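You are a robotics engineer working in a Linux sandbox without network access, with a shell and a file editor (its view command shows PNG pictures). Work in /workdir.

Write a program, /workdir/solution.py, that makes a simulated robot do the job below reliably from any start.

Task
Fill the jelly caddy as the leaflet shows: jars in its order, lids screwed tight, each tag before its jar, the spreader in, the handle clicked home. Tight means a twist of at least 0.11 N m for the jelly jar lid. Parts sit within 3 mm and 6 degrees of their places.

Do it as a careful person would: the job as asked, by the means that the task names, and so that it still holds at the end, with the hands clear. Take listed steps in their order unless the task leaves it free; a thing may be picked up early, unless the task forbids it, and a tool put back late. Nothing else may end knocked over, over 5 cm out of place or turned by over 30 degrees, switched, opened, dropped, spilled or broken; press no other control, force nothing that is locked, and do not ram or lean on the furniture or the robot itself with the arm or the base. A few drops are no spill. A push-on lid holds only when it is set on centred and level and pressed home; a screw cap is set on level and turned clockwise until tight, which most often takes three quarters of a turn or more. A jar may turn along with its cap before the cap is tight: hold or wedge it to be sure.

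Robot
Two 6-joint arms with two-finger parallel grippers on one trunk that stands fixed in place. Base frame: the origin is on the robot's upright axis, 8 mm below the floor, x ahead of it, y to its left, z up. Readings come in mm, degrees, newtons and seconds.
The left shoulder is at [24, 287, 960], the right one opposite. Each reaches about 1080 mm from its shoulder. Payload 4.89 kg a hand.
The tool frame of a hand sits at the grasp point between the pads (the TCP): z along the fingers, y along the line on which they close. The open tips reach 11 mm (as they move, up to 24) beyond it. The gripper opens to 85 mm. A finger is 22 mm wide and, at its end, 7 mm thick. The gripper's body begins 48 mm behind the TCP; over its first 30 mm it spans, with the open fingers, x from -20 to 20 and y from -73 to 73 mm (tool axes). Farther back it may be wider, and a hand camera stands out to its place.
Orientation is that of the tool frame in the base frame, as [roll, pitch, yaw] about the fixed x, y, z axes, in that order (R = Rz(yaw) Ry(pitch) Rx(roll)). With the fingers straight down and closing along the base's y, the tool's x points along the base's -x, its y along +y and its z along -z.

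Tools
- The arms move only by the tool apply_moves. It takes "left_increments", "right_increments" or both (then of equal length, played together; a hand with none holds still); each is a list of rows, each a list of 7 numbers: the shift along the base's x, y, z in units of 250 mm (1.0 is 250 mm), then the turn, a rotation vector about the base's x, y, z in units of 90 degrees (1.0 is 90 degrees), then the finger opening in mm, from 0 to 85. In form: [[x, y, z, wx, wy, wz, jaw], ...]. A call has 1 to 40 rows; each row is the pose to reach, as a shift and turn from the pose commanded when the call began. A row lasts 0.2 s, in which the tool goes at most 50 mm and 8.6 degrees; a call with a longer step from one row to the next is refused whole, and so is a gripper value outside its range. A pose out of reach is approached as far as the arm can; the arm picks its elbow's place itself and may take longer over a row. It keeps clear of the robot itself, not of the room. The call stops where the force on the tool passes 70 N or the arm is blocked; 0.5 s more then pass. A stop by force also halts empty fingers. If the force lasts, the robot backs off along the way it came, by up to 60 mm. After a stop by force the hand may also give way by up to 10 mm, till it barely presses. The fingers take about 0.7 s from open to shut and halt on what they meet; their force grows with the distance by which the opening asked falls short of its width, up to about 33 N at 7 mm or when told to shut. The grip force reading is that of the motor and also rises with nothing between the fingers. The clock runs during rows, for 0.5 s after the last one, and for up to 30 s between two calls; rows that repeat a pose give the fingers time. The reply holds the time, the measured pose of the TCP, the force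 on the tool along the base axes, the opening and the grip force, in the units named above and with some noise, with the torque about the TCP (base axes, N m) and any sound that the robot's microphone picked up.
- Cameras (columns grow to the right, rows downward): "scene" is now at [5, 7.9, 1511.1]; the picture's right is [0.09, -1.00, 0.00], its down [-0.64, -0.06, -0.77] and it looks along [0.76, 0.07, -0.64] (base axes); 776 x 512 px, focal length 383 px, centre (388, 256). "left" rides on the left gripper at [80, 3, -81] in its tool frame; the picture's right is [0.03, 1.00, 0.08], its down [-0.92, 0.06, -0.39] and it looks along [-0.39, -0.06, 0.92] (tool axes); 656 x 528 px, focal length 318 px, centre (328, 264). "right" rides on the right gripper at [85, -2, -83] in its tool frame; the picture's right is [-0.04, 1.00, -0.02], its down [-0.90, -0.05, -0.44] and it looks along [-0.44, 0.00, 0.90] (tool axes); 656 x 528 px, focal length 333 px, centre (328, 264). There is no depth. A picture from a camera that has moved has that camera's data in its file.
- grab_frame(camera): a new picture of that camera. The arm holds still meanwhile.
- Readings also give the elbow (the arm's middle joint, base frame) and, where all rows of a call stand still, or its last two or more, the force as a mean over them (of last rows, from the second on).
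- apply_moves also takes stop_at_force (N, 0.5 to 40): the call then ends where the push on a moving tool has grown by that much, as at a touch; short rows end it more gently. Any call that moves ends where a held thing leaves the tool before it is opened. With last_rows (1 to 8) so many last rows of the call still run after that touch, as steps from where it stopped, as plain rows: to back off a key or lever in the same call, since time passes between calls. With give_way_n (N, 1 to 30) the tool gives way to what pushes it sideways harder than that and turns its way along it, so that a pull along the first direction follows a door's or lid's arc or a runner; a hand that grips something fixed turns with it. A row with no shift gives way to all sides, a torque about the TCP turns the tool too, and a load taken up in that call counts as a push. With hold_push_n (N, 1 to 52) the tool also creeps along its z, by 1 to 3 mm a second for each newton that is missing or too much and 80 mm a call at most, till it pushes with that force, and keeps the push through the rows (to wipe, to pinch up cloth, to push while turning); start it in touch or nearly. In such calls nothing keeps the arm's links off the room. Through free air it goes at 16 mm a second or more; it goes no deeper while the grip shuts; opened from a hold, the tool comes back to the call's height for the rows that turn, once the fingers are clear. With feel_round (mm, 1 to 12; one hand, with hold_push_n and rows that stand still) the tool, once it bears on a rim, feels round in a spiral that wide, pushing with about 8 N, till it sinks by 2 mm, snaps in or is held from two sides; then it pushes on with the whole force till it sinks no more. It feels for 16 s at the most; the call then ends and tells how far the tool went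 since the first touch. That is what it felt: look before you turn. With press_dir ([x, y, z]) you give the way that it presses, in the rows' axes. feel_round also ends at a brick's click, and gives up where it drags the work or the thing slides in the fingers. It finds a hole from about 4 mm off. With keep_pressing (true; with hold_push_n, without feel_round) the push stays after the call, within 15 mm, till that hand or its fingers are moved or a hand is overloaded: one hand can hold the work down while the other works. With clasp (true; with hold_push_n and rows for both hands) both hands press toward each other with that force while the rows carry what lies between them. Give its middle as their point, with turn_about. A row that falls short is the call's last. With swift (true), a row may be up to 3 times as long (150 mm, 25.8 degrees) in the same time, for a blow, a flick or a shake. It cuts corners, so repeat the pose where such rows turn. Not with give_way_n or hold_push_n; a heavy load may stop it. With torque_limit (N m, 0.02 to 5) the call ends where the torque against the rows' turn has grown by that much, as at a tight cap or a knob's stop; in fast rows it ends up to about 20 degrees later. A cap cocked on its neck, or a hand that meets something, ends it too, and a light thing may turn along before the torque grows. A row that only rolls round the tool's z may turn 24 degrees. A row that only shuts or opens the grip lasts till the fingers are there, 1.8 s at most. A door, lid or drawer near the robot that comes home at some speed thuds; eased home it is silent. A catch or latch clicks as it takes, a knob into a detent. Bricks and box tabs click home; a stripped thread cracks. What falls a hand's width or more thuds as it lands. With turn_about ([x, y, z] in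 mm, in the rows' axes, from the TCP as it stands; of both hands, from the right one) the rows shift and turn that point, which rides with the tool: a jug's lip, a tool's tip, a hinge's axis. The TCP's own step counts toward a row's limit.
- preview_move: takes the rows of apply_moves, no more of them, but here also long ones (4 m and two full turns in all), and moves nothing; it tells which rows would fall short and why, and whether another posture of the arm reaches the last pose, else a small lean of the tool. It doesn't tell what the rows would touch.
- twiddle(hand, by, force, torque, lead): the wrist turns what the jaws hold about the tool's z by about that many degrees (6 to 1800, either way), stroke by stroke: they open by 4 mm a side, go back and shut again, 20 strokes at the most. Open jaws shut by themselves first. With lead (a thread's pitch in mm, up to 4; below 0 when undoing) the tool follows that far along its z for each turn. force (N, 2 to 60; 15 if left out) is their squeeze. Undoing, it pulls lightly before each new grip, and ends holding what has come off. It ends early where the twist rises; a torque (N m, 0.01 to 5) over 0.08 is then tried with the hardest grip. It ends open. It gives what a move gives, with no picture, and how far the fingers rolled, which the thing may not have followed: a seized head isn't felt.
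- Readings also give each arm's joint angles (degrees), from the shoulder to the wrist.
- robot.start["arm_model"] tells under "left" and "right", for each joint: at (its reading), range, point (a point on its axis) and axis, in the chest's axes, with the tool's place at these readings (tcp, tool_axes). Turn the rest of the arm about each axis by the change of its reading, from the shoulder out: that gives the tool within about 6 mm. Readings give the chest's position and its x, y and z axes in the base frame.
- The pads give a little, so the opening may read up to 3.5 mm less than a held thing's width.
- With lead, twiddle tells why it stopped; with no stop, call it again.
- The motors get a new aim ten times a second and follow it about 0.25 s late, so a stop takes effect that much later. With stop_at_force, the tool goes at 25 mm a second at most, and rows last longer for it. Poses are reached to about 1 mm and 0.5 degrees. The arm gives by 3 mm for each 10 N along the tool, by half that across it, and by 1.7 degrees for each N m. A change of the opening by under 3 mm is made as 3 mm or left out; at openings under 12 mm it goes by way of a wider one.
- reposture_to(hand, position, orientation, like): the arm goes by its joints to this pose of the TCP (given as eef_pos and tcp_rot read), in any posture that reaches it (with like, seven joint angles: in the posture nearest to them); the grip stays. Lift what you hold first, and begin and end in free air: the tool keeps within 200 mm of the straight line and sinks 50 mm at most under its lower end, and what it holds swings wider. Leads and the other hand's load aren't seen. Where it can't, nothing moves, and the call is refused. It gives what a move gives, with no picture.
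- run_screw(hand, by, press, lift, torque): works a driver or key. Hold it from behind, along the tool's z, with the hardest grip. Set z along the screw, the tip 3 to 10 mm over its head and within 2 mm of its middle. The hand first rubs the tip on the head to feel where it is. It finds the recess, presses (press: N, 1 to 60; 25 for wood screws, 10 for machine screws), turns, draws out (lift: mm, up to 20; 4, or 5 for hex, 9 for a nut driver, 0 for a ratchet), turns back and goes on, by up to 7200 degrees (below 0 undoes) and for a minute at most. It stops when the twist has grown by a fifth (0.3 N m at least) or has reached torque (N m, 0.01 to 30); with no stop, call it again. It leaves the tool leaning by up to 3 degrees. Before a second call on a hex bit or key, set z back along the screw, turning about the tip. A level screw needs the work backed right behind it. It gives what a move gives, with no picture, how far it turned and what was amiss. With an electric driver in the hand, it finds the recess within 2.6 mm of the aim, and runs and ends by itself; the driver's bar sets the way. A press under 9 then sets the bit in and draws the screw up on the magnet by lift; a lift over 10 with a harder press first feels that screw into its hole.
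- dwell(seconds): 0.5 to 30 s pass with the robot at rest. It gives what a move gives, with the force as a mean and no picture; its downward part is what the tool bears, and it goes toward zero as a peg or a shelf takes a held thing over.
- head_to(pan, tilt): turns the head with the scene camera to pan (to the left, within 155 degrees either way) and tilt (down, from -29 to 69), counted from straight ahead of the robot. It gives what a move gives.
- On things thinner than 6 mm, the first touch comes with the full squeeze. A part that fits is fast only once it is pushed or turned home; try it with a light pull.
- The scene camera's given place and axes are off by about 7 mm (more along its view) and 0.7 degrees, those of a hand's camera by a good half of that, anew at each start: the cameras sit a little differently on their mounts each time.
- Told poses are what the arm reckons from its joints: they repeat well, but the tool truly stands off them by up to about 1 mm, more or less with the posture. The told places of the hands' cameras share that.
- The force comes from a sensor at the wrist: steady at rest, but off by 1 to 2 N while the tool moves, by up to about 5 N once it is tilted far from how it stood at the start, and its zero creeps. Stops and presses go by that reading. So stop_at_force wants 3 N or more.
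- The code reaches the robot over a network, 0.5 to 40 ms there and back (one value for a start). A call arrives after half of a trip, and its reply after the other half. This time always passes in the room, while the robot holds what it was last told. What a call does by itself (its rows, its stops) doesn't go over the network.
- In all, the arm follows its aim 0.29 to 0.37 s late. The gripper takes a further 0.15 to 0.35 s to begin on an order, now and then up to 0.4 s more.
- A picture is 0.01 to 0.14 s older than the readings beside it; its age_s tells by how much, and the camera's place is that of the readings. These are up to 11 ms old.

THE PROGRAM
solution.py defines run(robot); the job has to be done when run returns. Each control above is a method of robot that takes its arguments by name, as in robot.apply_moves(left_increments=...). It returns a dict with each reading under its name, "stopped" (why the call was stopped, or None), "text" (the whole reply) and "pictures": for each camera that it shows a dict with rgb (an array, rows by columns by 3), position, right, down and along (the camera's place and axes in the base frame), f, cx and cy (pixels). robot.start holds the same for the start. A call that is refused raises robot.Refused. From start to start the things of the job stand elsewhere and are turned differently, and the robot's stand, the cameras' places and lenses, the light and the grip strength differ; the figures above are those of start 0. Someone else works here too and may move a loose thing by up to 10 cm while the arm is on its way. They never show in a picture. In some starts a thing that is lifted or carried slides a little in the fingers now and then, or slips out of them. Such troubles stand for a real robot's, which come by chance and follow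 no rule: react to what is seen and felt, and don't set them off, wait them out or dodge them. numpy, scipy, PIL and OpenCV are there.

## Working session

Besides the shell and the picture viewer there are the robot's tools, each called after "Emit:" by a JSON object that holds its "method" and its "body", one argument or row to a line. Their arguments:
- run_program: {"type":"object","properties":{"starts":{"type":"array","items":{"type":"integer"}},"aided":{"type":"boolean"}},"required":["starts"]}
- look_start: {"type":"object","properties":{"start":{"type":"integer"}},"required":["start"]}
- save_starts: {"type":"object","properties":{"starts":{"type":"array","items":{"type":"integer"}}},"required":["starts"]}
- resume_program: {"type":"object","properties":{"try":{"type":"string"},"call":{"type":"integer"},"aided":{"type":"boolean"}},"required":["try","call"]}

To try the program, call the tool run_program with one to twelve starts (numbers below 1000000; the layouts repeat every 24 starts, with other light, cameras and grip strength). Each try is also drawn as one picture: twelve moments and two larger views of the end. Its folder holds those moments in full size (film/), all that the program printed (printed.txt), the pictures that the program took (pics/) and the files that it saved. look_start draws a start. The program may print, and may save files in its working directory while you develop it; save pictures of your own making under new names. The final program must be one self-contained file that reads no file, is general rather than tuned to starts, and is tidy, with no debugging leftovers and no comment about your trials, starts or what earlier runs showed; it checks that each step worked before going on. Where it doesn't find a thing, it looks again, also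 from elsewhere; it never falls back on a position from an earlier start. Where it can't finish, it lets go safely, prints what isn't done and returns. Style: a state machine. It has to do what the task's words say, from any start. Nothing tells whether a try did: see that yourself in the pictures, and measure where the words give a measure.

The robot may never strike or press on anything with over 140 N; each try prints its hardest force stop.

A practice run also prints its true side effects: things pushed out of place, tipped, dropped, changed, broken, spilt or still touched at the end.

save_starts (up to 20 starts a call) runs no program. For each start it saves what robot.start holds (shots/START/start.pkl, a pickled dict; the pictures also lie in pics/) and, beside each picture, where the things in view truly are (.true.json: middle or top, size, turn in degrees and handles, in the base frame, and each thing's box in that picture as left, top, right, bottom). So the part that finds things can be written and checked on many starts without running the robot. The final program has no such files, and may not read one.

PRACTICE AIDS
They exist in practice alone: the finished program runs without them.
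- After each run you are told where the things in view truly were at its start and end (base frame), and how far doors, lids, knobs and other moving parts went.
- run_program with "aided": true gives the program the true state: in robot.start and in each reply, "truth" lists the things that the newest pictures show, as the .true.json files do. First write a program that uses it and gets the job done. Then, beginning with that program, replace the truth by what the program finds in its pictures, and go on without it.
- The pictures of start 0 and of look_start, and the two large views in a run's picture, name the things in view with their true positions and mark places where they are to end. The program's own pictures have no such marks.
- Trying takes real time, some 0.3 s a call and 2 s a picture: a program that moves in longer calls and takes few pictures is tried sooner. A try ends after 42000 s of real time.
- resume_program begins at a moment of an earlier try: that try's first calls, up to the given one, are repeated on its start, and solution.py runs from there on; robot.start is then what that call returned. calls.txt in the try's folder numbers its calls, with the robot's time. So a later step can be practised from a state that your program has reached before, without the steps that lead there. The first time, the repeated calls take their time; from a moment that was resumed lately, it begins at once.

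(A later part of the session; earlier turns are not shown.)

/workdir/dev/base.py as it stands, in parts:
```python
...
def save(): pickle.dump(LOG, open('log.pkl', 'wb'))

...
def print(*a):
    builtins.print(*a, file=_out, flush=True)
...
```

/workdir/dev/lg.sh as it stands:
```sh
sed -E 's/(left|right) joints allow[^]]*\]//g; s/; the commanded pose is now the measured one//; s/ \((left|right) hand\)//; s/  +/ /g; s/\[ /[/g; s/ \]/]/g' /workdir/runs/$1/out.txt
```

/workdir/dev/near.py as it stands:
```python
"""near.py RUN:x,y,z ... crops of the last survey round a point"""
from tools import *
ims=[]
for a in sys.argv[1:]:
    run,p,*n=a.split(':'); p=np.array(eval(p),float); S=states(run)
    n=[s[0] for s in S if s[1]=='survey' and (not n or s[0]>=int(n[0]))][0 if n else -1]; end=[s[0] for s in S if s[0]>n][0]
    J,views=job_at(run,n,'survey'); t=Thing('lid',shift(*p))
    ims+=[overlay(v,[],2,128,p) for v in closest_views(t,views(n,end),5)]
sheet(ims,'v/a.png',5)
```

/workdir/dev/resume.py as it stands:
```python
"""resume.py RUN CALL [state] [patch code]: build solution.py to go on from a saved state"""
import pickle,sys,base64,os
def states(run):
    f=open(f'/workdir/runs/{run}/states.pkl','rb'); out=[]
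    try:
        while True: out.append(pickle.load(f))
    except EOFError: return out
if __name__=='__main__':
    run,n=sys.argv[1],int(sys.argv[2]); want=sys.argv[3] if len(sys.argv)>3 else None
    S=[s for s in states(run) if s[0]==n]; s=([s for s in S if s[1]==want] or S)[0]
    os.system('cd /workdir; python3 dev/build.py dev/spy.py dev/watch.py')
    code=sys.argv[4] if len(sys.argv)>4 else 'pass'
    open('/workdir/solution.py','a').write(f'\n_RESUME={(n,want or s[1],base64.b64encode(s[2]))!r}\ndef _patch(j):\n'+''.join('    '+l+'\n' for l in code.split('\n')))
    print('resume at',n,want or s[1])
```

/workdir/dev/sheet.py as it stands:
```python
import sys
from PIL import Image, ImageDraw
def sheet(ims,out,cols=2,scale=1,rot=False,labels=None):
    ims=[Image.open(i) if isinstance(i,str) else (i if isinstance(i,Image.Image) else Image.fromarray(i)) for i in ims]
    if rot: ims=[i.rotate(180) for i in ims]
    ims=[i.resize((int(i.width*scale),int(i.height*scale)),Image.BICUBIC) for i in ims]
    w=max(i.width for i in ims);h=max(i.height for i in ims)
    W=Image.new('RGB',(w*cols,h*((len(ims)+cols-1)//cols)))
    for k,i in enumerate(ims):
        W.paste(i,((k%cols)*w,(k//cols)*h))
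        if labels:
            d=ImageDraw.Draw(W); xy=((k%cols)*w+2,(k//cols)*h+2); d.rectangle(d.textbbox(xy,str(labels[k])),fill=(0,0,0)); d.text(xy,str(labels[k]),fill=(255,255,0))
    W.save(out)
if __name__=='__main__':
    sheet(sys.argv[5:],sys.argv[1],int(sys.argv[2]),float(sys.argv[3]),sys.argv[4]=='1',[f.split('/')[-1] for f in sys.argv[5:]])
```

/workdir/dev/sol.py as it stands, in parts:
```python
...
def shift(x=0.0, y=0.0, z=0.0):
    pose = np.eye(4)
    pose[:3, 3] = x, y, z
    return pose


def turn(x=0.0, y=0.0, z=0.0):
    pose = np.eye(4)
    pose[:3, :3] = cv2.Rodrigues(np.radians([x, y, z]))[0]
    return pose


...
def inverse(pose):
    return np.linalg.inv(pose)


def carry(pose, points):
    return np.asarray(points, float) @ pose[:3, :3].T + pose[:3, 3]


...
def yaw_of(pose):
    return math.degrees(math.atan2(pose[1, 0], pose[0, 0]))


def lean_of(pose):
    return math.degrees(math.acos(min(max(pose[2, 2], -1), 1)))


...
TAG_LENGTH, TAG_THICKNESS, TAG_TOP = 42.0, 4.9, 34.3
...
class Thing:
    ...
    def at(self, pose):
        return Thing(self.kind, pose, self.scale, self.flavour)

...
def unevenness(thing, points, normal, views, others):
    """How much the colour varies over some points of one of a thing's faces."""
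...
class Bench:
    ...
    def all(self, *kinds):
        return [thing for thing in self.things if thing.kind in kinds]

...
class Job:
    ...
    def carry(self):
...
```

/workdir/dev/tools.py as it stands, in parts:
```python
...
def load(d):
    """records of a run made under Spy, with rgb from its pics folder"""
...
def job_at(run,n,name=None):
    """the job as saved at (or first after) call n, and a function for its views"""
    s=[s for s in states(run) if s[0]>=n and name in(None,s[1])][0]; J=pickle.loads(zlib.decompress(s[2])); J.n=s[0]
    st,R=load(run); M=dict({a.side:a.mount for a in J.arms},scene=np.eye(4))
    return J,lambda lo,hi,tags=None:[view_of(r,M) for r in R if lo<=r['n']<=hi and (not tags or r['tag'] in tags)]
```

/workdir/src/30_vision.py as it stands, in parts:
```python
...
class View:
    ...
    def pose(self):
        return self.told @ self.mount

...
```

```bash
cd /workdir && python3 dev/near.py 015_start75:684,-515,742:160 015_start75:700,675,737:160 015_start75:719,-422,742:230 && cat src/40_search.py
```

```text
# ---------------------------------------------------------------- finding things

PLAIN = 0.075  # a face is plain if its colour varies by less


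class Plan:
    """The edges that several views agree on in a level plane, over an area (low, high)."""

    def __init__(self, views, area, z, cell, known):
        self.low, self.cell = np.array(area[0], float), cell
        size = np.ceil((area[1] - self.low) / cell / 4).astype(int) * 4
        cells = np.moveaxis(np.indices(size), 0, 2) * cell + self.low
        points = np.dstack([cells, np.full(size, z)])
        total, count = np.zeros(size, complex), np.zeros(size)
        for view in views:
            seen = view.sees(points[2::4, 2::4].reshape(-1, 3), known, grow=3)
            seen = np.kron(seen.reshape(size // 4), np.ones((4, 4)))
            colour = cv2.GaussianBlur(view.colours(points), (0, 0), 0.7)
            along_x, along_y = np.gradient(chroma(colour), axis=(0, 1))
            doubled = ((along_x + 1j * along_y) ** 2).sum(axis=2)
            total += seen * doubled / (np.abs(doubled) + 0.04 ** 2)
            count += seen
        self.field = (total / (count + 1.5)).astype(np.complex64)

    def match(self, points, tangents):
        """How well an outline fits with its origin at each cell."""
        cells = np.rint(points[:, :2] / self.cell).astype(int)
        half = np.abs(cells).max(axis=0)
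        kernel = np.zeros(2 * half + 1, np.complex64)
        np.add.at(kernel, tuple((cells + half).T), -(tangents[:, 0] + 1j * tangents[:, 1]) ** 2)
        return sum(cv2.filter2D(part(self.field), -1, part(kernel), borderType=cv2.BORDER_CONSTANT)
                   for part in (np.real, np.imag)) / len(points)


def candidates(thing, views, area, level, count, known):
    """The likeliest poses of a thing, by its edges at a level.

    The thing is given over the origin, resting as it is looked for.
    """
    shape = thing.shape
    points, tangents = thing.outward(shape.points), shape.tangents @ thing.pose[:3, :3].T
    chosen = (shape.shown(thing.inward(1e4 * UP)) & (np.abs(points[:, 2] - level) < 4)
              & (np.abs(tangents[:, 2]) < 0.3))
    points, tangents = points[chosen], tangents[chosen]
    plan = Plan(views, area, level, 3.0 if shape.radius > 60 else 2.0, known)
    round_outline = np.ptp(np.linalg.norm(points[:, :2], axis=1)) < 1
    best, yaws = np.full(plan.field.shape, -1.0), np.zeros(plan.field.shape)
    for yaw in np.arange(0, 180, 180 if round_outline else 100 * plan.cell / shape.radius):
        score = plan.match(carry(turn(z=yaw), points), carry(turn(z=yaw), tangents))
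        yaws[score > best] = yaw
        best = np.maximum(best, score)
    peaks = np.argwhere(best == cv2.dilate(best, np.ones((13, 13))))
    peaks = peaks[np.argsort(-best[tuple(peaks.T)])[:count]]
    return [shift(*(plan.low + plan.cell * peak)) @ turn(z=yaws[tuple(peak)]) @ thing.pose
            for peak in peaks if best[tuple(peak)] > min(0.5 * best.max(), 0.14)]


def stray_edges(view, known):
    """A picture's edges as doubled directions, without those of the known things."""
    down, right = np.gradient(np.log(view.rgb + 25) @ OPPONENT.T, axis=(0, 1))
    doubled = ((right + 1j * down) ** 2).sum(axis=2)
    free = np.ones(doubled.shape, np.uint8)
    for thing in known:
        trace = Trace(thing, view, 1, known)
        dashes = trace.pixels[:, None] + trace.across[:, None, ::-1] * [[3, -3], [-3, 3]]
        cv2.polylines(free, list(np.rint(dashes).astype(np.int32)), False, 0, 3)
        if thing.kind == "leaflet":
            pixels = view.project(thing.skin)
            pixels = pixels[view.inside(pixels, -20)].astype(np.int32)
            if len(pixels) > 2:
                cv2.fillConvexPoly(free, cv2.convexHull(pixels), 0)
    doubled *= free / (np.abs(doubled) + 0.04 ** 2)
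    return np.dstack([doubled.real, doubled.imag]).astype(np.float32)


def busy_spots(points, edges, known, count):
    """Those of some points round which stray edges show from all sides."""
    levels = []
    for view, image in edges.items():
        amount = cv2.GaussianBlur(np.linalg.norm(image, axis=2), (0, 0), 9)
        levels.append(np.where(view.sees(points, known, 5), sample(amount, view.project(points)), -1))
    seen = np.array(levels) >= 0
    merit = (np.log(np.abs(levels) + 0.01) * seen).sum(axis=0) - 5
    merit /= seen.sum(axis=0) + 1
    for _ in range(count):
        spot = points[merit.argmax()]
        merit[np.linalg.norm(points - spot, axis=1) < 35] = -np.inf
        yield spot


def tumbled_poses(thing, spot, edges, floor):
    """The poses about a spot, in any attitude, that lay a thing best on the stray edges.

    floor tells the height of what lies under some points.
    """
    cells = np.moveaxis(np.indices((241, 241))[::-1], 0, 2) - 120
    heights = floor((cells + spot[:2]).reshape(-1, 2)).reshape(241, 241).astype(np.float32)
    heights = cv2.erode(heights, np.ones((3, 3)))
    shape, dice = thing.shape, np.random.default_rng(0)
    chosen = dice.choice(np.flatnonzero(shape.sharp), 70, replace=False)
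    local = (shape.points[chosen] - shape.middle) * thing.scale
    turns = Rotation.from_quat(dice.normal(size=(12000, 4)))
    places = spot + dice.normal(0, shape.radius / 3.5, (len(turns), 3))
    for blur, keep in ((4, 400), (4, 300), (3, 200), (3, 100), (2, 60), (1.5, 30), (1, 30)):
        axes = turns.as_matrix().transpose(0, 2, 1)
        offsets = local @ axes
        under = sample(heights, (offsets + places[:, None] - spot + 120)[..., :2])
        places[:, 2] = np.maximum(places[:, 2], (under - offsets[..., 2]).max(axis=1) - 1)
        points, scores = offsets + places[:, None], 0
        for view, image in edges.items():
            sight = axes @ unit(view.eye - spot)
            shown = np.maximum(sight @ shape.first[chosen].T, sight @ shape.second[chosen].T) > 0
            flat = view.project(spot + np.eye(3)) - view.project(spot)
            along = ((axes @ flat @ [1, 1j]) @ shape.tangents[chosen].T) ** 2
            found = sample(cv2.GaussianBlur(image, (0, 0), blur), view.project(points)) @ [1, -1j]
            match = -(found * along).real / (np.abs(along) + 0.05)
            scores += (shown * np.tanh(match * blur)).sum(axis=1) / (shown.sum(axis=1) + 5)
        elite = np.argsort(-scores)[:keep]
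        poses = [twist(np.r_[places[k], turns[k].as_rotvec(degrees=True)]) for k in elite[::8]]
        elite = np.repeat(elite, 4000 // keep)
        noise = dice.normal(0, 0.7 * blur, (len(elite), 6)) * dice.uniform(0, 1.4, (len(elite), 1))
        places = places[elite] + noise[:, :3]
        turns = turns[elite] * Rotation.from_rotvec(noise[:, 3:] / shape.gyration)
    return [pose @ shift(*(-shape.middle * thing.scale)) for pose in poses]


def unevenness(thing, points, normal, views, others):
    """How much the colour varies over some points of one of a thing's faces."""
    points, normal, spreads = thing.outward(points), thing.pose[:3, :3] @ normal, []
    for view in views:
        seen = view.sees(points, [other for other in others if other is not thing])
        if unit(view.eye - thing.middle) @ normal > 0.25 and seen.mean() > 0.6:
            colours = np.log(view.colours(points[seen]) + 25) @ OPPONENT.T
            ramps = np.c_[view.project(points[seen]), np.ones(len(colours))]
            colours -= ramps @ np.linalg.lstsq(ramps, colours, rcond=None)[0]
            spreads.append(np.linalg.norm(colours.std(axis=0)))
    return spreads


def upside_down(thing, views, others):
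    """Whether a tag's lettering or a lid's plain top is at the end that is taken for its foot."""
    def mean_over(*faces):
        spreads = sum((unevenness(thing, *face, views, others) for face in faces), [])
        return np.median(spreads) if spreads else PLAIN

    if thing.kind == "tag":
        bands = [np.mgrid[-14:15:2, 0:1, z:z + 8].reshape(3, -1).T for z in (4, TAG_TOP - 11)]
        sides = np.array([(0, 1, 0), (0, -1, 0)])
        foot, top = (mean_over(*((band + side * TAG_THICKNESS / 2, side) for side in sides))
                     for band in bands)
        return foot > top
    if thing.kind == "lid":
        disc = np.concatenate([polygon(radius, 30) for radius in (9, 13, 16)])
        return mean_over((at_height(disc, LID_TOP), UP)) > mean_over((at_height(disc, 0), -UP))
    return False


def tint_of(thing, views, others):
    """The colour of a thing's sides."""
    body = thing.shape.solids[0]
    skin = body.skin(4)
    normals = body.planes[body.heights(skin).argmax(axis=1), :3]
    points = thing.outward(0.8 * skin + 0.2 * body.corners.mean(axis=0))
    others = [other for other in others if other is not thing]
    tints = [np.zeros((1, 2))]
    for view in views:
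        facing = (unit(thing.inward(view.eye) - skin) * normals)[:, :2].sum(axis=1) > 0.3
        tints.append(view.tints(points)[facing & view.sees(points, others)])
    return np.median(np.concatenate(tints), axis=0)


def hue_of(tint):
    """An angle that rises from blue over violet, red and yellow to green."""
    return (np.degrees(np.arctan2(tint[..., 1], tint[..., 0])) + 135) % 360


def flavours_of(tints, flavours=tuple(HUES)):
    """Share flavours out among as many colours; None if the colours don't suit them."""
    if len(tints) != len(flavours):
        return None
    hues = hue_of(np.reshape(tints, (-1, 2)))
    off = np.sort(hues) - [HUES[flavour] for flavour in flavours]
    if (np.abs(off) > 70).any() or (np.diff(np.sort(hues)) < 6).any():
        return None
    return [flavours[rank] for rank in hues.argsort().argsort()]


def read_row(leaflet, view, row):
    """The flavours of a row of five parts that is drawn on the leaflet."""
    shifts = at_height(np.mgrid[-8:9, -8:9].reshape(2, -1).T, 0)
    points = leaflet.outward(carry(LEAFLET_FACE, shifts[:, None] + row))
    if not view.sees(points.reshape(-1, 3)).all():
        return None
    paper = np.median(view.tints(leaflet.outward(carry(LEAFLET_FACE, row - [0, 45, 0]))), axis=0)
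    patch = at_height(rectangle(2, 1.2), 0) @ (leaflet.pose @ LEAFLET_FACE)[:3, :3].T
    tints = np.mean([view.tints(points + step) for step in patch], axis=0) - paper
    return flavours_of(max(tints, key=lambda five: np.linalg.det(np.cov(five.T))))
```

View /workdir/v/a.png

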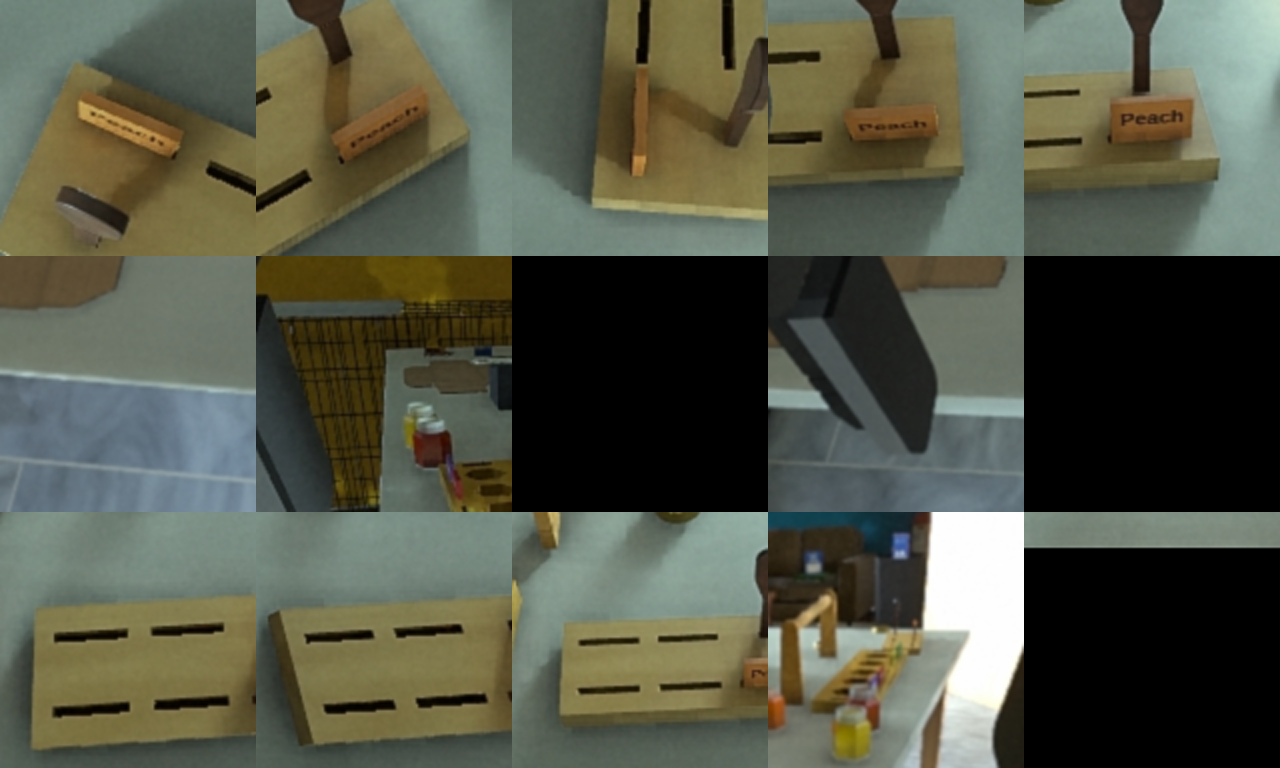

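```bash
cd /workdir/dev && cat > moved.py <<'E'
"""moved.py RUN... : when did hosts move"""
from tools import *
for run in sys.argv[2:]:
    st,R=load(run); last={}
    for r in R:
        for t in r['truth'] or []:
            if any(k in t['name'] for k in sys.argv[1].split(',')):
                p=np.r_[t['centre'],t['yaw']]
                if t['name'] in last and np.abs(p-last[t['name']][1])[:2].max()>2.5: print(run,t['name'],last[t['name']][0],'->',r['n'],r['tag'],p-last[t['name']][1])
                last[t['name']]=(r['n'],r['tag']),p
E
python3 moved.py holder,jelly\ caddy $(ls ../runs | grep -E "^01[2-5]"); cd ..; bash dev/lg.sh 015_start75 | sed -n '/^ 163 r/,/^ 170 /p' | cut -c1-120; sed -n '/^def fit/,$p' src/30_vision.py
```

```text
015_start79 jelly caddy (261, 'approach') -> 274 survey [  2. -15.   0.   0.]
 163 r [430. -699.7 1080.] r-54 w8.0 F [-0.2 0.2 0.] T [-0.03 -0.02 0.01] 
 164 r [505.7 -85. 993.7] r22 w85.2 F [-0.6 -0.5 -0.2] T [0.07 -0.07 0.01] 
 166 r [725.7 -85. 993.3] r15 w85.2 F [-0.9 -0.3 -0.1] T [0.03 -0.1 0.01] 
 168 r [786. -84.4 994.3] r16 w85.2 F [-0.2 1.3 0.7] T [-0.17 0.01 -0.05] 
 170 r [915.5 4.6 994.1] r-147 w85.2 F [0.6 1.4 0.4] T [-0.18 0.11 -0.09] 
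def fit(thing, views, scope, others=(), frame=None, grow=1.0):
    """Lay a thing's edges on the pictures, and tell what share of them is borne out.

    scope bounds the shifts and turns, in a frame that is upright at the thing unless given.
    """
    scope = np.array(scope, float)
    frame = shift(*thing.middle) if frame is None else frame
    nearest = min(np.linalg.norm(view.eye - thing.middle) for view in views)
    travel = np.linalg.norm(scope[:3]) + np.radians(scope[3:].max()) * thing.shape.radius
    reach = np.clip(travel * views[0].focal / nearest, 4, 70)
    traces = [Trace(part, view, reach, others, grow)
              for part in (thing, *thing.guests) for view in views]
    if sum(len(trace.points) for trace in traces) < 15:
        return 0.0
    step, start = best_step(traces, frame, scope), inverse(frame) @ thing.pose
    stiffness = np.diag(1 / np.maximum(scope, 1e-3) ** 2)
    for spread in (2.0, 1.4, 1.0, 1.0):
        thing.move_to(frame @ twist(step) @ start)
        traces = [Trace(thing, view, 4, others, grow) for view in views]
        slopes = np.concatenate([trace.slopes(frame @ shift(*step[:3])) for trace in traces])
        offsets, clear = np.concatenate([trace.peaks(spread) for trace in traces], axis=1)
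        weight, change = np.concatenate([trace.weight for trace in traces]), np.zeros(6)
        for _ in range(6):
            trust = weight * clear / (1 + ((offsets - slopes @ change) / (0.4 * spread)) ** 2)
            change = np.linalg.solve((slopes.T * trust) @ slopes + stiffness,
                                     (slopes.T * trust) @ offsets - stiffness @ step)
        step = step + change
    thing.move_to(frame @ twist(step) @ start)
    borne = clear * np.exp(-0.5 * (offsets - slopes @ change) ** 2)
    return float(weight @ borne / (weight.sum() + 5))
```

```bash
cd /workdir && bash dev/lg.sh 015_start79 | sed -n '/^== 25[0-9] /,/SURVEY/p' | cut -c1-170 | head -30; bash dev/lg.sh 015_start75 | sed -n '/^== 1[45][0-9] the peach/,/XX/p' | cut -c1-150; cd dev; python3 moved.py spreader 015_start75; cd ..; python3 dev/near.py 015_start79:790,-180,750:270
```

```text
== 257 the mint jar [696. 17. 752.] right tilt 0 w45 cost 1.4 -> the mint jar [823. -248. 729.] 5s
 OVERLOOK @257 t=700
 258 r [721.9 -114.6 1021.1] r14 w51.9 F [0.6 -0.5 -0.1] T [0.06 0.1 -0.01] 
 APPROACH @259 t=707
 260 r [695.8 17.1 840.7] r-8 w59.3 F [1.4 -0.6 -0.3] T [0.08 0.21 0.01] 
 fit the mint jar n=1 0.70 [-0.42 -0.51 0. 0. 0. 0.75]
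 GRASP @261 t=710
 262 r [695.8 17. 780.5] r-9 w59.3 F [0.9 -1. 0.3] T [0.15 0.13 0.] 
 263 r [695. 16.7 776.2] r-9 w59.3 F [1.2 -1.1 0.7] T [0.17 0.16 0.01] 
 264 r [695. 16.7 776.2] r-9 w45.2 F [0.9 -1.1 0.6] T [0.17 0.12 0.01] 
 CARRY @264 t=718
 265 r [694.7 16.5 804.] r-9 w45.2 F [0.8 -0.3 -2.2] T [0.06 0.11 -0.01] 
 266 r [822.2 -248.3 812.6] r6 w45.2 F [0.1 -0.2 -1.9] T [0.04 0. 0.01] 
XX DROP the mint jar [822.2 -248.3 812.6]
 267 r [822.5 -248.4 812.6] r6 w52.3 F [0.7 -0.4 -0.3] T [0.06 0.07 0.01] 
 268 r [822.7 -246.9 815.4] r6 w0.0 F [0.4 -0.3 1.2] T [0.1 0.04 0.01] stopped in row 1: the held thing left the tool
!! TROUBLE carry 268 Trouble('the right arm did not arrive: injected drop')
 RECOVER @268 t=730
 269 r [822.8 -246.7 815.5] r6 w0.0 F [0.5 -0.6 0.2] T [0.1 0.08 0.01] 
 270 r [822.8 -246.8 815.8] r6 w8.2 F [0.3 -0.8 0.4] T [0.11 0.07 0.] 
 271 r [822.3 -246.9 880.3] r6 w8.2 F [0.6 -0.4 0.] T [0.05 0.08 -0.02] 
 SURVEY @271 t=735
== 149 the peach tag [686. -537. 743.] right tilt 0 w41 cost 5.9 -> the peach tag [706. -142. 728.] 1s
 OVERLOOK @149 t=408
 150 r [666.5 -338.9 1018.8] r-6 w49.2 F [0.3 0.9 0.5] T [-0.13 0.06 -0.03] 
 APPROACH @151 t=411
 152 r [685.4 -537.9 833.5] r-27 w54.0 F [-0.2 0.1 0.8] T [-0.02 -0.02 0.] 
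 fit the peach tag n=1 0.71 [0.01 0.23 0. -0. 0. -0.28]
 GRASP @153 t=414
 154 r [685.2 -537.1 773.8] r-26 w54.0 F [-0.2 0.3 0.3] T [-0.04 -0.02 0.02] 
 155 r [685.3 -537.4 768.5] r-26 w54.0 F [-0.1 0.3 0.7] T [-0.04 -0.01 0.01] 
 156 r [685.2 -538.2 768.6] r-26 w41.2 F [0. 0.4 0.4] T [-0.05 0.01 0.01] 
 CARRY @156 t=422
 157 r [685.1 -538.1 782.6] r-26 w41.2 F [0.2 0.1 -0.4] T [-0.02 0.03 -0.01] 
XX DROP the peach tag [685.1 -538.1 782.6]
015_start75 wooden spreader (153, 'approach') -> 165 survey [-1. 22.  0. -1.]
```

```bash
cd /workdir && for s in 76 77; do bash dev/lg.sh 015_start$s | grep -B11 -A3 "fingers missed" | cut -c1-150; done;  bash dev/lg.sh 015_start72 | grep -E "XX DROP the handle|^ the handle \[|^== .* handle" | cut -c1-150; bash dev/lg.sh 015_start74 | awk '/XX DROP the lemon tag/{f=1} f{print} /=> in the lemon tag offers/{n++; if(n==3)exit}' | grep -E "^==|XX|stopped in|fit the .* tag|=> in|the lemon tag \[|TROUBLE" | cut -c1-110 | (head -22; echo ...; tail -16)
```

```text
== 318 the lid [746. 388. 735.] left tilt 0 w43 cost 2.3 -> the mint lid [794. 127. 797.] 3s
 OVERLOOK @318 t=851
 319 r [430. -699.8 1080.2] r-54 w51.2 F [0.2 0. 0.6] T [0.01 0.04 0.01] 
 320 l [731.5 253.2 1057.1] r-2 w84.8 F [-0.9 1.7 -0.4] T [-0.24 -0.11 -0.06] 
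 APPROACH @321 t=864
 322 l [746.1 388.2 818.4] r9 w56.0 F [0.7 1.5 0.8] T [-0.2 0.11 0.02] 
 fit the lid n=1 0.79 [0.57 -0.3 -0. 0. 0. 0.]
 GRASP @323 t=867
 324 l [746.5 387.8 758.9] r9 w56.0 F [0.2 1.6 0.5] T [-0.22 0.02 -0.01] 
 325 l [746.4 387.2 754.3] r9 w56.0 F [0.5 1.6 0.9] T [-0.22 0.08 -0.01] 
 326 l [746.4 387.2 754.3] r9 w0.0 F [0.6 1.4 0.7] T [-0.19 0.1 0.] 
!! TROUBLE grasp 326 Trouble('the fingers missed the lid')
 RECOVER @326 t=874
 327 l [746.4 387.2 754.3] r9 w0.0 F [0.5 1.3 0.6] T [-0.19 0.07 0.] 
 328 l [746.4 387.2 754.4] r9 w8.0 F [0.5 1.8 0.7] T [-0.25 0.06 -0.01] 
 CHOOSE @596 t=1620
== 596 the lid [909. -291. 736.] right tilt 0 w42 cost 2.7 -> the peach lid [819. -28. 797.] 0s
 OVERLOOK @596 t=1620
 597 r [828.1 -162.2 1059.2] r10 w50.4 F [0.4 -0.4 -1.1] T [0.05 -0.01 0.] 
 APPROACH @598 t=1623
 599 r [909.6 -291.8 819.4] r20 w55.7 F [0. -0.6 -1.5] T [0.07 0. 0.01] 
 fit the lid n=1 0.78 [-1.53 -1.81 0. 0. -0. -0.]
 GRASP @600 t=1626
 601 r [906.8 -291.7 759.9] r20 w55.7 F [0.4 -0.3 -0.7] T [0.04 0.04 0.02] 
 602 r [908. -291.9 754.6] r19 w55.7 F [1.1 0.7 -0.7] T [-0.12 0.13 0.02] 
 603 r [908.1 -291.9 754.7] r19 w0.0 F [1. 0.7 -1.1] T [-0.11 0.13 0.02] 
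!! TROUBLE grasp 603 Trouble('the fingers missed the lid')
 RECOVER @603 t=1634
 604 r [908.1 -291.9 754.7] r19 w0.0 F [1. 0.6 -1.] T [-0.11 0.12 0.02] 
 605 r [908.1 -291.9 754.7] r19 w8.0 F [0.5 0.7 -1.1] T [-0.11 0.06 0.03] 
 the handle [957.7 70.5 734.1] 99 0
 the handle [957.6 70.5 734.1] 99 0
 the handle [957.4 70.6 734.1] 99 0
 the handle [957.2 70.4 734.1] 99 0
 the handle [957.5 70.3 734.1] 99 0
== 802 the handle [958. 70. 798.] left tilt 20 w17 cost 3.0 -> the handle [822. 7. 742.] 2s
XX DROP the handle [898.5 10.2 892.9]
 the handle [913.7 11.2 753.5] 92 93
 the handle [913.7 11.4 753.5] 92 93
 the handle [913.8 11.3 753.5] 92 93
 the handle [913.6 11.4 753.5] 92 93
XX DROP the lemon tag [750.2 -303.5 787.6]
!! TROUBLE carry 98 Trouble('the lemon tag could not be lifted: injected drop')
 the lemon tag [750. -303. 762.3] 141 179
== 159 the grape tag [704. -266. 745.] left tilt 10 w5 cost 3.7 -> the grape tag [745. 252. 729.] 1s
 fit the grape tag n=1 0.85 [-0.38 0.43 0. -0. -0. 0.06]
 fit the grape tag n=2 0.82 [0.21 -0.77 0.15 -0.68 -0.27 0.37]
 177 l [744.3 254.2 775.4] r82 w4.8 F [-0.7 0.1 0.6] T [0.01 -0.1 0.01] stopped in row 21: the force on the to
 fit the grape tag n=1 0.87 [-0.01 1.47 0.01 -0.18 0.02 0.04]
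 => in the grape tag offers 0 turned 0
== 180 the cherry tag [778. -269. 745.] right tilt 10 w5 cost 3.9 -> the cherry tag [756. 186. 729.] 1s
 fit the cherry tag n=1 0.77 [-0.06 0.17 -0. 0. -0. -0.24]
 fit the cherry tag n=2 0.86 [-0.62 -0.2 0.34 0.13 0.06 -0.35]
 199 r [755.3 182.9 775.2] r-69 w4.8 F [-1.4 0.4 0.4] T [-0.06 -0.17 -0.03] stopped in row 21: the force on th
 fit the cherry tag n=1 0.66 [-0.33 0.18 0.14 -0.1 0.02 0.16]
 => in the cherry tag offers 0 turned 0
== 202 the peach tag [796. -340. 745.] right tilt 50 w5 cost 13.9 -> the peach tag [765. 120. 729.] 0s
 fit the peach tag n=1 0.77 [0.38 -0.06 -0. -0. 0. -0.27]
 fit the peach tag n=2 0.70 [-1.97 0.29 0.47 -0.08 0.56 0.06]
 221 r [768.3 105.3 770.1] r99 w4.8 F [-1.6 0.4 -0.6] T [0.15 -0.16 -0.15] stopped in row 21: the force on the
 fit the peach tag n=1 0.68 [1.15 0.2 0.33 -0.01 0.03 0.46]
 => in the peach tag offers 0 turned 0
== 224 the lemon tag [750. -303. 745.] right tilt 135 w5 cost 13.1 -> stopover [608. 26. 742.] 24s
...
```

```bash
cd /workdir && bash dev/lg.sh 015_start74 | awk '/^== 224/{f=1} f{print} /^== .* jar/{if(f)exit}' | grep -E "^==|XX|stopped in|fit the .* tag|=> in|the lemon tag \[|TROUBLE" | cut -c1-100 > /tmp/l.txt; head -24 /tmp/l.txt; echo ...; tail -14 /tmp/l.txt; python3 dev/near.py 015_start74:750,-303,745:98 015_start74:776,54,746; ls runs/015_start74/*align_tag.jpg | tr '\n' ' ' | sed 's/runs.015_start74.//g; s/_align_tag.jpg//g'
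```

```text
== 224 the lemon tag [750. -303. 745.] right tilt 135 w5 cost 13.1 -> stopover [608. 26. 742.] 24s
 fit the lemon tag n=1 0.77 [1.87 1.13 0.03 -0. -0. 0.37]
 fit the lemon tag n=1 0.78 [-3.89 -0.09 0.4 0.16 -0.79 0.18]
 236 r [607.6 32. 771.5] r-40 w4.8 F [-0.7 0.4 1.4] T [0. -0.07 0.06] stopped in row 14: the force o
 fit the lemon tag n=1 0.84 [-1.05 0.24 -0.21 0.12 -0.01 -0.02]
 => in the lemon tag offers 0 turned 0
== 239 the lemon tag [608. 8. 742.] left tilt 30 w5 cost 7.2 -> the lemon tag [777. 54. 729.] 1s
 fit the lemon tag n=1 0.87 [0. -0.34 0.37 0.02 -0. 0.]
 fit the lemon tag n=2 0.81 [-0.04 -0.03 -0.53 0.3 -0.11 -0.17]
 257 l [774.7 62.6 786.2] r70 w4.8 F [-0.8 0.5 0.2] T [-0.1 -0.13 0.03] stopped in row 7: the force 
 fit the lemon tag n=2 0.80 [0.22 0.02 0.26 0.11 0.1 0.17]
 266 l [775.3 62.7 786.1] r70 w4.8 F [-0.7 0.1 0.6] T [-0.05 -0.07 0.] stopped in row 7: the force o
 fit the lemon tag n=2 0.78 [-0.1 -0. -0.13 0.15 -0.35 0.06]
 275 l [776.3 63.4 786.1] r70 w4.8 F [-0.1 0.6 1.1] T [-0.06 -0.03 -0.05] stopped in row 6: the forc
 fit the lemon tag n=2 0.78 [-0.06 -0.08 0.65 0.26 0.51 -0.24]
 284 l [774.6 63.5 785.9] r70 w4.8 F [-0.5 0.6 0.8] T [-0.07 -0.07 -0.01] stopped in row 5: the forc
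 fit the lemon tag n=2 0.79 [0.08 -0.03 -0.43 -0.17 0.34 0.17]
 293 l [774.3 62.9 786.] r70 w4.8 F [-0.6 0.5 0.8] T [-0.11 -0.1 -0.02] stopped in row 5: the force 
 fit the lemon tag n=2 0.79 [0.27 0.01 -0.08 -0.03 -0.66 0.]
 302 l [773.6 62.9 786.3] r70 w4.8 F [-1. 0. 1.8] T [0.03 -0.11 0.] stopped in row 4: the force on t
 fit the lemon tag n=2 0.79 [-0.44 -0.03 0.03 -0.27 0.34 0.16]
 311 l [775.2 61.5 786.] r70 w4.8 F [-0.5 1.1 2.1] T [-0.25 -0.02 -0.06] stopped in row 5: the force
 fit the lemon tag n=2 0.76 [0.37 0.14 0.04 0.35 -0.46 0.01]
 320 l [774.9 62.7 785.6] r70 w4.8 F [-1.2 1.5 -0.1] T [-0.18 -0.12 0.03] stopped in row 4: the forc
...
 fit the lemon tag n=1 0.85 [1.14 -0.23 1.28 -0.27 -1.32 -0.07]
 408 l [562.6 462.9 764.3] r24 w4.8 F [1.3 0.1 -0.1] T [-0.02 0.06 -0.02] stopped in row 10: the for
 fit the lemon tag n=1 0.88 [-0.71 0.06 -0.67 0.28 -0.06 -0.57]
 => in the lemon tag offers 18 turned 0
 the lemon tag [572.6 463.1 720.8] 180 0
== 469 the lemon tag [573. 463. 738.] left tilt 0 w5 cost 2.0 -> the lemon tag [777. 53. 729.] 0s
 fit the lemon tag n=1 0.86 [0.32 -0.01 -0. -0. 0. -0.4]
 fit the lemon tag n=2 0.80 [-0.69 0.07 -0.61 0.35 -0.43 -0.18]
 488 l [776.7 53.7 788.3] r63 w4.8 F [1.1 1. 0.7] T [-0.13 0.15 0.03] stopped in row 8: the force on
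 fit the lemon tag n=2 0.75 [-0.12 -0.28 0.1 -0.28 -0. 0.25]
 497 l [776.4 54. 775.3] r64 w4.8 F [0.8 0.4 1.2] T [-0.04 0.06 0.03] stopped in row 21: the force o
 fit the lemon tag n=1 0.68 [1.08 0.21 -0.08 0.1 -0.01 -0.82]
 => in the lemon tag offers 1 turned 0
== 500 the cherry jar [676. 125. 752.] left tilt 0 w45 cost 1.4 -> the cherry jar [797. 192. 729.] 7
f0081 f0173 f0195 f0217 f0253 f0262 f0271 f0280 f0289 f0298 f0307 f0316 f0325 f0334 f0343 f0351 f0359 f0367 f0375 f0383 f0391 f0398 f0484 f0493 
```

View /workdir/v/a.png

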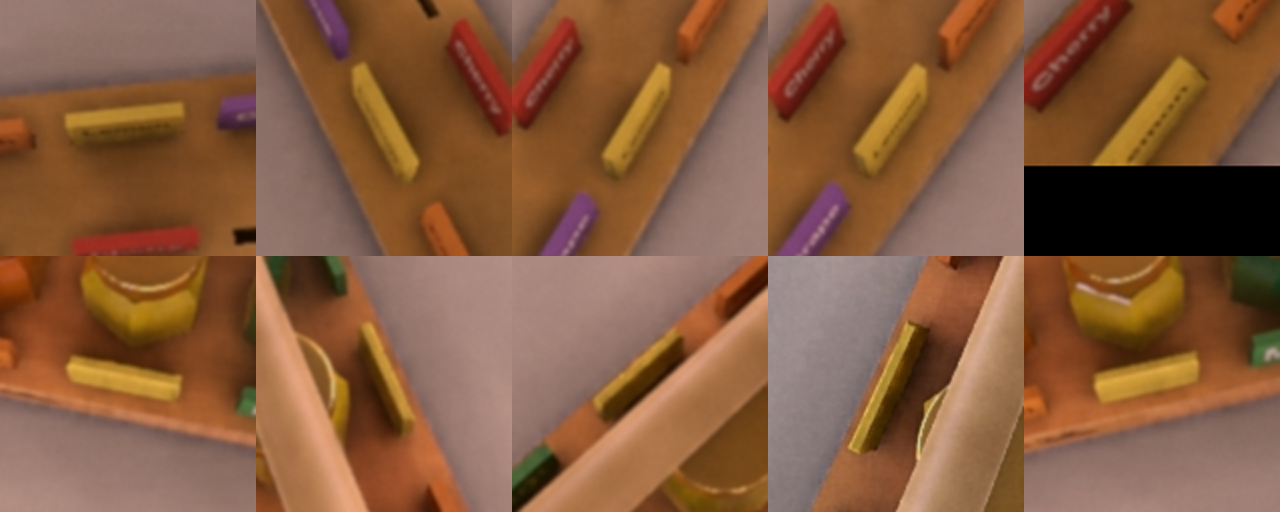

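```bash
cd /workdir && sed -n '1,70p' src/30_vision.py; cd dev && cat > t20.py <<'E'
from tools import *
def spreads(t,z,views,others):
    out=[]
    for side in np.array([(0,1,0),(0,-1,0)]):
        band=np.mgrid[-14:15:2,0:1,z:z+8].reshape(3,-1).T+side*TAG_THICKNESS/2
        for v in views:
            s=unevenness(t,band,side,[v],others); d=v.eye-t.middle
            if s: out.append((v.focal*(d@t.pose[:3,:3]@side)/(d@d),s[0]))
    return sorted(out)[::-1]
for run in sys.argv[1:]:
    S=states(run); sv=[k for k,s in enumerate(S[:-1]) if s[1]=='survey'][:3]
    for k in sv:
        J,views=job_at(run,S[k+1][0],S[k+1][1]); V=views(S[k][0],S[k+1][0],['survey']); B=J.bench; o=[]
        for t in sorted(B.all('tag'),key=str):
            f=lambda z:'/'.join(f'{s*100:.0f}' for q,s in spreads(t,z,V,B.things)[:3])+''.join(f'@{q:.1f}' for q,s in spreads(t,z,V,B.things)[:1])
            o.append(f'{t.flavour[0]}{lean_of(t.pose):.0f}: {f(TAG_TOP-11)} f {f(4)}')
        if k==sv[0] or any(lean_of(t.pose)>10 for t in B.all('tag')): print(run[-2:],S[k][0],' | '.join(o))
E
OMP_NUM_THREADS=1 python3 t20.py 015_start7[2-9] 015_start72 015_start73 015_start74 015_start76 015_start77 015_start79 015_start80 013_start50 013_start58 2>&1 | tail -3; OMP_NUM_THREADS=1 python3 t20.py 015_start72 015_start73 015_start74 015_start76 015_start77 015_start79 015_start80 013_start50 013_start58
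```

```text
# ---------------------------------------------------------------- pictures

OPPONENT = np.array([[0.35, 0.35, 0.35], [0.71, -0.71, 0.0], [0.41, 0.41, -0.82]], np.float32)


class View:
    """One picture with its camera.

    mount corrects the told camera pose and is shared by all views of that camera; hands are
    the poses and solids of the grippers that may be in the picture.
    """

    def __init__(self, picture, mount, hands=()):
        self.rgb = cv2.GaussianBlur(picture["rgb"].astype(np.float32), (0, 0), 0.6)
        pixels = self.rgb[::4, ::4].reshape(-1, 3)
        light = pixels.min(axis=1)
        self.grey = np.median(chroma(pixels[light >= np.median(light)]), axis=0)
        self.told = np.eye(4)
        axes = np.array([picture["right"], picture["down"], picture["along"]]).T
        self.told[:3, :3] = Rotation.from_matrix(axes).as_matrix()
        self.told[:3, 3] = picture["position"]
        self.focal = picture["f"]
        self.centre = np.array([picture["cx"], picture["cy"]]) - 0.5
        self.size = np.array(self.rgb.shape[1::-1])
        self.mount, self.hands = mount, hands

    @property
    def pose(self):
        return self.told @ self.mount

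    @property
    def eye(self):
        return self.pose[:3, 3]

    def project(self, points, pose=None):
        pose = self.pose if pose is None else pose
        local = (points - pose[:3, 3]) @ pose[:3, :3]
        return self.centre + self.focal * local[..., :2] / np.maximum(local[..., 2:], 5.0)

    def inside(self, pixels, border=3):
        return ((pixels > border) & (pixels < self.size - 1 - border)).all(axis=-1)

    def sees(self, points, others=(), grow=1.0):
        """Which points lie in the picture, hidden neither by the fingers nor by other things."""
        seen, eye = self.inside(self.project(points)), self.eye
        for tool, solids in self.hands:
            local, local_eye = carry(inverse(tool), points), carry(inverse(tool), eye)
            for solid in solids:
                seen[seen] = ~solid.hides(local[seen], local_eye, grow)
        sight = unit(points - eye)
        for other in others:
            passing = np.linalg.norm(np.cross(sight, other.middle - eye), axis=1)
            near = seen & (passing < 1.1 * other.shape.radius + 3)
            if near.any():
                seen[near] = ~other.hides(points[near], eye, grow)
        return seen

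    def colours(self, points):
        return sample(self.rgb, self.project(points))

    def tints(self, points):
        return chroma(self.colours(points)) - self.grey


def chroma(rgb):
    return np.log(rgb + 12) @ OPPONENT[1:].T


  File "/workdir/dev/resume.py", line 4, in states
    f=open(f'/workdir/runs/{run}/states.pkl','rb'); out=[]
FileNotFoundError: [Errno 2] No such file or directory: '/workdir/runs/015_start7[2-9]/states.pkl'
72 35 c1: 11/9/10@0.4 f  | g0: 6/6@0.4 f  | l1:  f  | m1: 11@0.4 f  | p1: 7/6@0.4 f 
73 35 c1: 16/16/18@0.4 f  | g0: 10/12/9@0.4 f  | l0: 10/11/8@0.4 f  | m0: 14/22/15@0.4 f  | p0: 12/14/10@0.4 f 
74 35 c0: 17/16/12@0.5 f  | g0: 7@0.4 f  | l1: 5/7@0.4 f  | m1: 12@0.4 f  | p0: 7/6/6@0.4 f 
74 101 c0: 14/10/13@0.7 f  | g0: 9/12/14@0.6 f  | l179:  f 6/13/12@0.7 | m0: 12/18/19@0.6 f  | p0: 9/11/6@0.8 f 
76 35 c0: 17/8@0.5 f  | g1: 9/5@0.5 f  | l0: 8/7/6@0.5 f  | m0: 15/10/13@0.4 f  | p1: 7/4@0.4 f 
77 35 c0: 16/12@0.5 f  | g0: 12@0.4 f  | l1: 13/11/7@0.5 f  | m0: 15/17/14@0.5 f  | p0: 11/9/9@0.5 f 
79 35 c0: 14/7@0.5 f  | g0: 8/7@0.4 f  | l1: 8/11/6@0.4 f  | m1: 11/7@0.5 f  | p2: 7/7@0.4 f 
79 101 c0: 15/12/15@0.7 f  | g0: 12/15/9@0.6 f  | l0: 10/12/10@0.7 f  | m1: 19/12/12@0.8 f  | p90: 9/8/8@1.0 f 2/2/2@1.0
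80 35 c1:  f  | g2: 7/4@0.4 f  | l0: 9/4/7@0.5 f  | m1: 9/9@0.5 f  | p0: 6/4/4@0.4 f 
50 35 c1: 16/6/13@0.5 f  | g1: 7@0.4 f  | l0: 6/5/8@0.4 f  | m1: 11@0.4 f  | p2: 8/6/5@0.4 f 
50 152 c90: 27/22/20@1.2 f 1/1/1@1.2 | g0: 10/7/6@0.5 f  | l0: 11/8/7@0.7 f  | m0: 18/13/16@0.8 f  | p2: 9/8/4@0.6 f 
58 35 c1: 16/7@0.4 f  | g1: 11/6@0.4 f  | l0: 12/10@0.4 f  | m1: 15/12/8@0.4 f  | p1: 12@0.5 f 
58 79 c1: 11/9/11@0.4 f  | g1: 9/9/6@0.4 f  | l89: 20/17/14@1.1 f 4/4/5@1.1 | m1: 14/14/12@0.4 f  | p1: 10/6@0.5 f 
58 151 c1: 20/19/15@0.6 f  | g1: 12/9/10@0.7 f  | l89: 22/14/13@0.9 f 6/6/5@0.9 | m90: 25/22/22@1.1 f 1/1/1@1.1 | p1: 11/11/10@0.7 f 
```

```bash
cd /workdir/dev && cat > t21.py <<'E'
"""true vs believed offset of the held part at ALIGN (in caddy frame)"""
from tools import *
for a in sys.argv[1:]:
    run,lo,hi=a.split(':'); st,R=load(run); S=states(run)
    for n,name,blob in S:
        if name=='insert' and int(lo)<=n<=int(hi):
            J=pickle.loads(zlib.decompress(blob)); m=J.move; t=m.thing
            rr=[r for r in R if n-7<=r['n']<=n and r['tag']=='align']; T=[x for r in rr for x in r['truth']]
            c=[x for x in T if x['name']=='jelly caddy']; p=sorted([x for x in T if x['name'].endswith(t.kind)],key=lambda x:np.linalg.norm(x['centre']-t.middle))
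            if not c or not p: continue
            c,p=c[0],p[0]; C=shift(*c['centre'])@turn(z=c['yaw']); tr=carry(inverse(C),p['centre'])
            be=carry(inverse(J.caddy.pose),t.at(m.arm.pose@J.hold).middle)
            print(n,t,J.offers,'true-believed',(tr-be)[:2],'yaw true %.2f bel %.2f'%((p['yaw']-c['yaw']+90)%180-90,(yaw_of(m.arm.pose@J.hold)-yaw_of(J.caddy.pose)+90)%180-90),p['size'],p['foot_top_z'])
E
python3 t21.py 015_start74:170:310 015_start74:480:500 013_start50:250:280; cd ..; python3 - <<'E'
from PIL import Image
import numpy as np
Image.fromarray(np.vstack([np.array(Image.open(f)) for f in ('runs/015_start74/f0262_align_tag.jpg','runs/013_start50/f0268_align_tag.jpg')])).save('v/a.png')
E
```

```text
173 the grape tag 0 true-believed [ 0.09 -0.43] yaw true 0.00 bel 0.47 [43.0, 5.0, 35.0] [757.0, 792.0]
195 the cherry tag 0 true-believed [0.31 0.46] yaw true 0.00 bel -0.48 [43.0, 5.0, 35.0] [756.0, 792.0]
217 the peach tag 0 true-believed [-0.58  0.6 ] yaw true 0.00 bel -0.12 [43.0, 5.0, 35.0] [756.0, 791.0]
253 the lemon tag 0 true-believed [-0.43  0.46] yaw true 0.00 bel -0.44 [43.0, 5.0, 35.0] [757.0, 793.0]
262 the lemon tag 1 true-believed [ 0.03 -0.27] yaw true 0.00 bel 0.19 [43.0, 5.0, 35.0] [753.0, 788.0]
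271 the lemon tag 2 true-believed [ 0.24 -0.25] yaw true 0.00 bel -0.18 [43.0, 5.0, 35.0] [752.0, 788.0]
280 the lemon tag 3 true-believed [-0.37  0.25] yaw true 0.00 bel -0.42 [43.0, 5.0, 35.0] [752.0, 787.0]
289 the lemon tag 4 true-believed [-0.16 -0.11] yaw true 0.00 bel 0.32 [43.0, 5.0, 35.0] [751.0, 787.0]
298 the lemon tag 5 true-believed [-0.54 -0.24] yaw true 0.00 bel 0.26 [43.0, 5.0, 35.0] [750.0, 786.0]
307 the lemon tag 6 true-believed [ 0.02 -0.48] yaw true 0.00 bel 0.41 [43.0, 5.0, 35.0] [750.0, 785.0]
484 the lemon tag 0 true-believed [0.52 0.53] yaw true 0.00 bel -0.07 [43.0, 5.0, 35.0] [756.0, 792.0]
493 the lemon tag 1 true-believed [0.48 0.05] yaw true 0.00 bel 0.19 [43.0, 5.0, 35.0] [753.0, 789.0]
259 the cherry tag 0 true-believed [-0.4   0.22] yaw true 0.00 bel 0.44 [43.0, 5.0, 35.0] [756.0, 792.0]
268 the cherry tag 1 true-believed [-1.33  0.37] yaw true -1.00 bel 0.28 [43.0, 5.0, 35.0] [752.0, 787.0]
277 the cherry tag 2 true-believed [-0.54 -0.65] yaw true -1.00 bel 0.45 [43.0, 5.0, 35.0] [752.0, 788.0]
```

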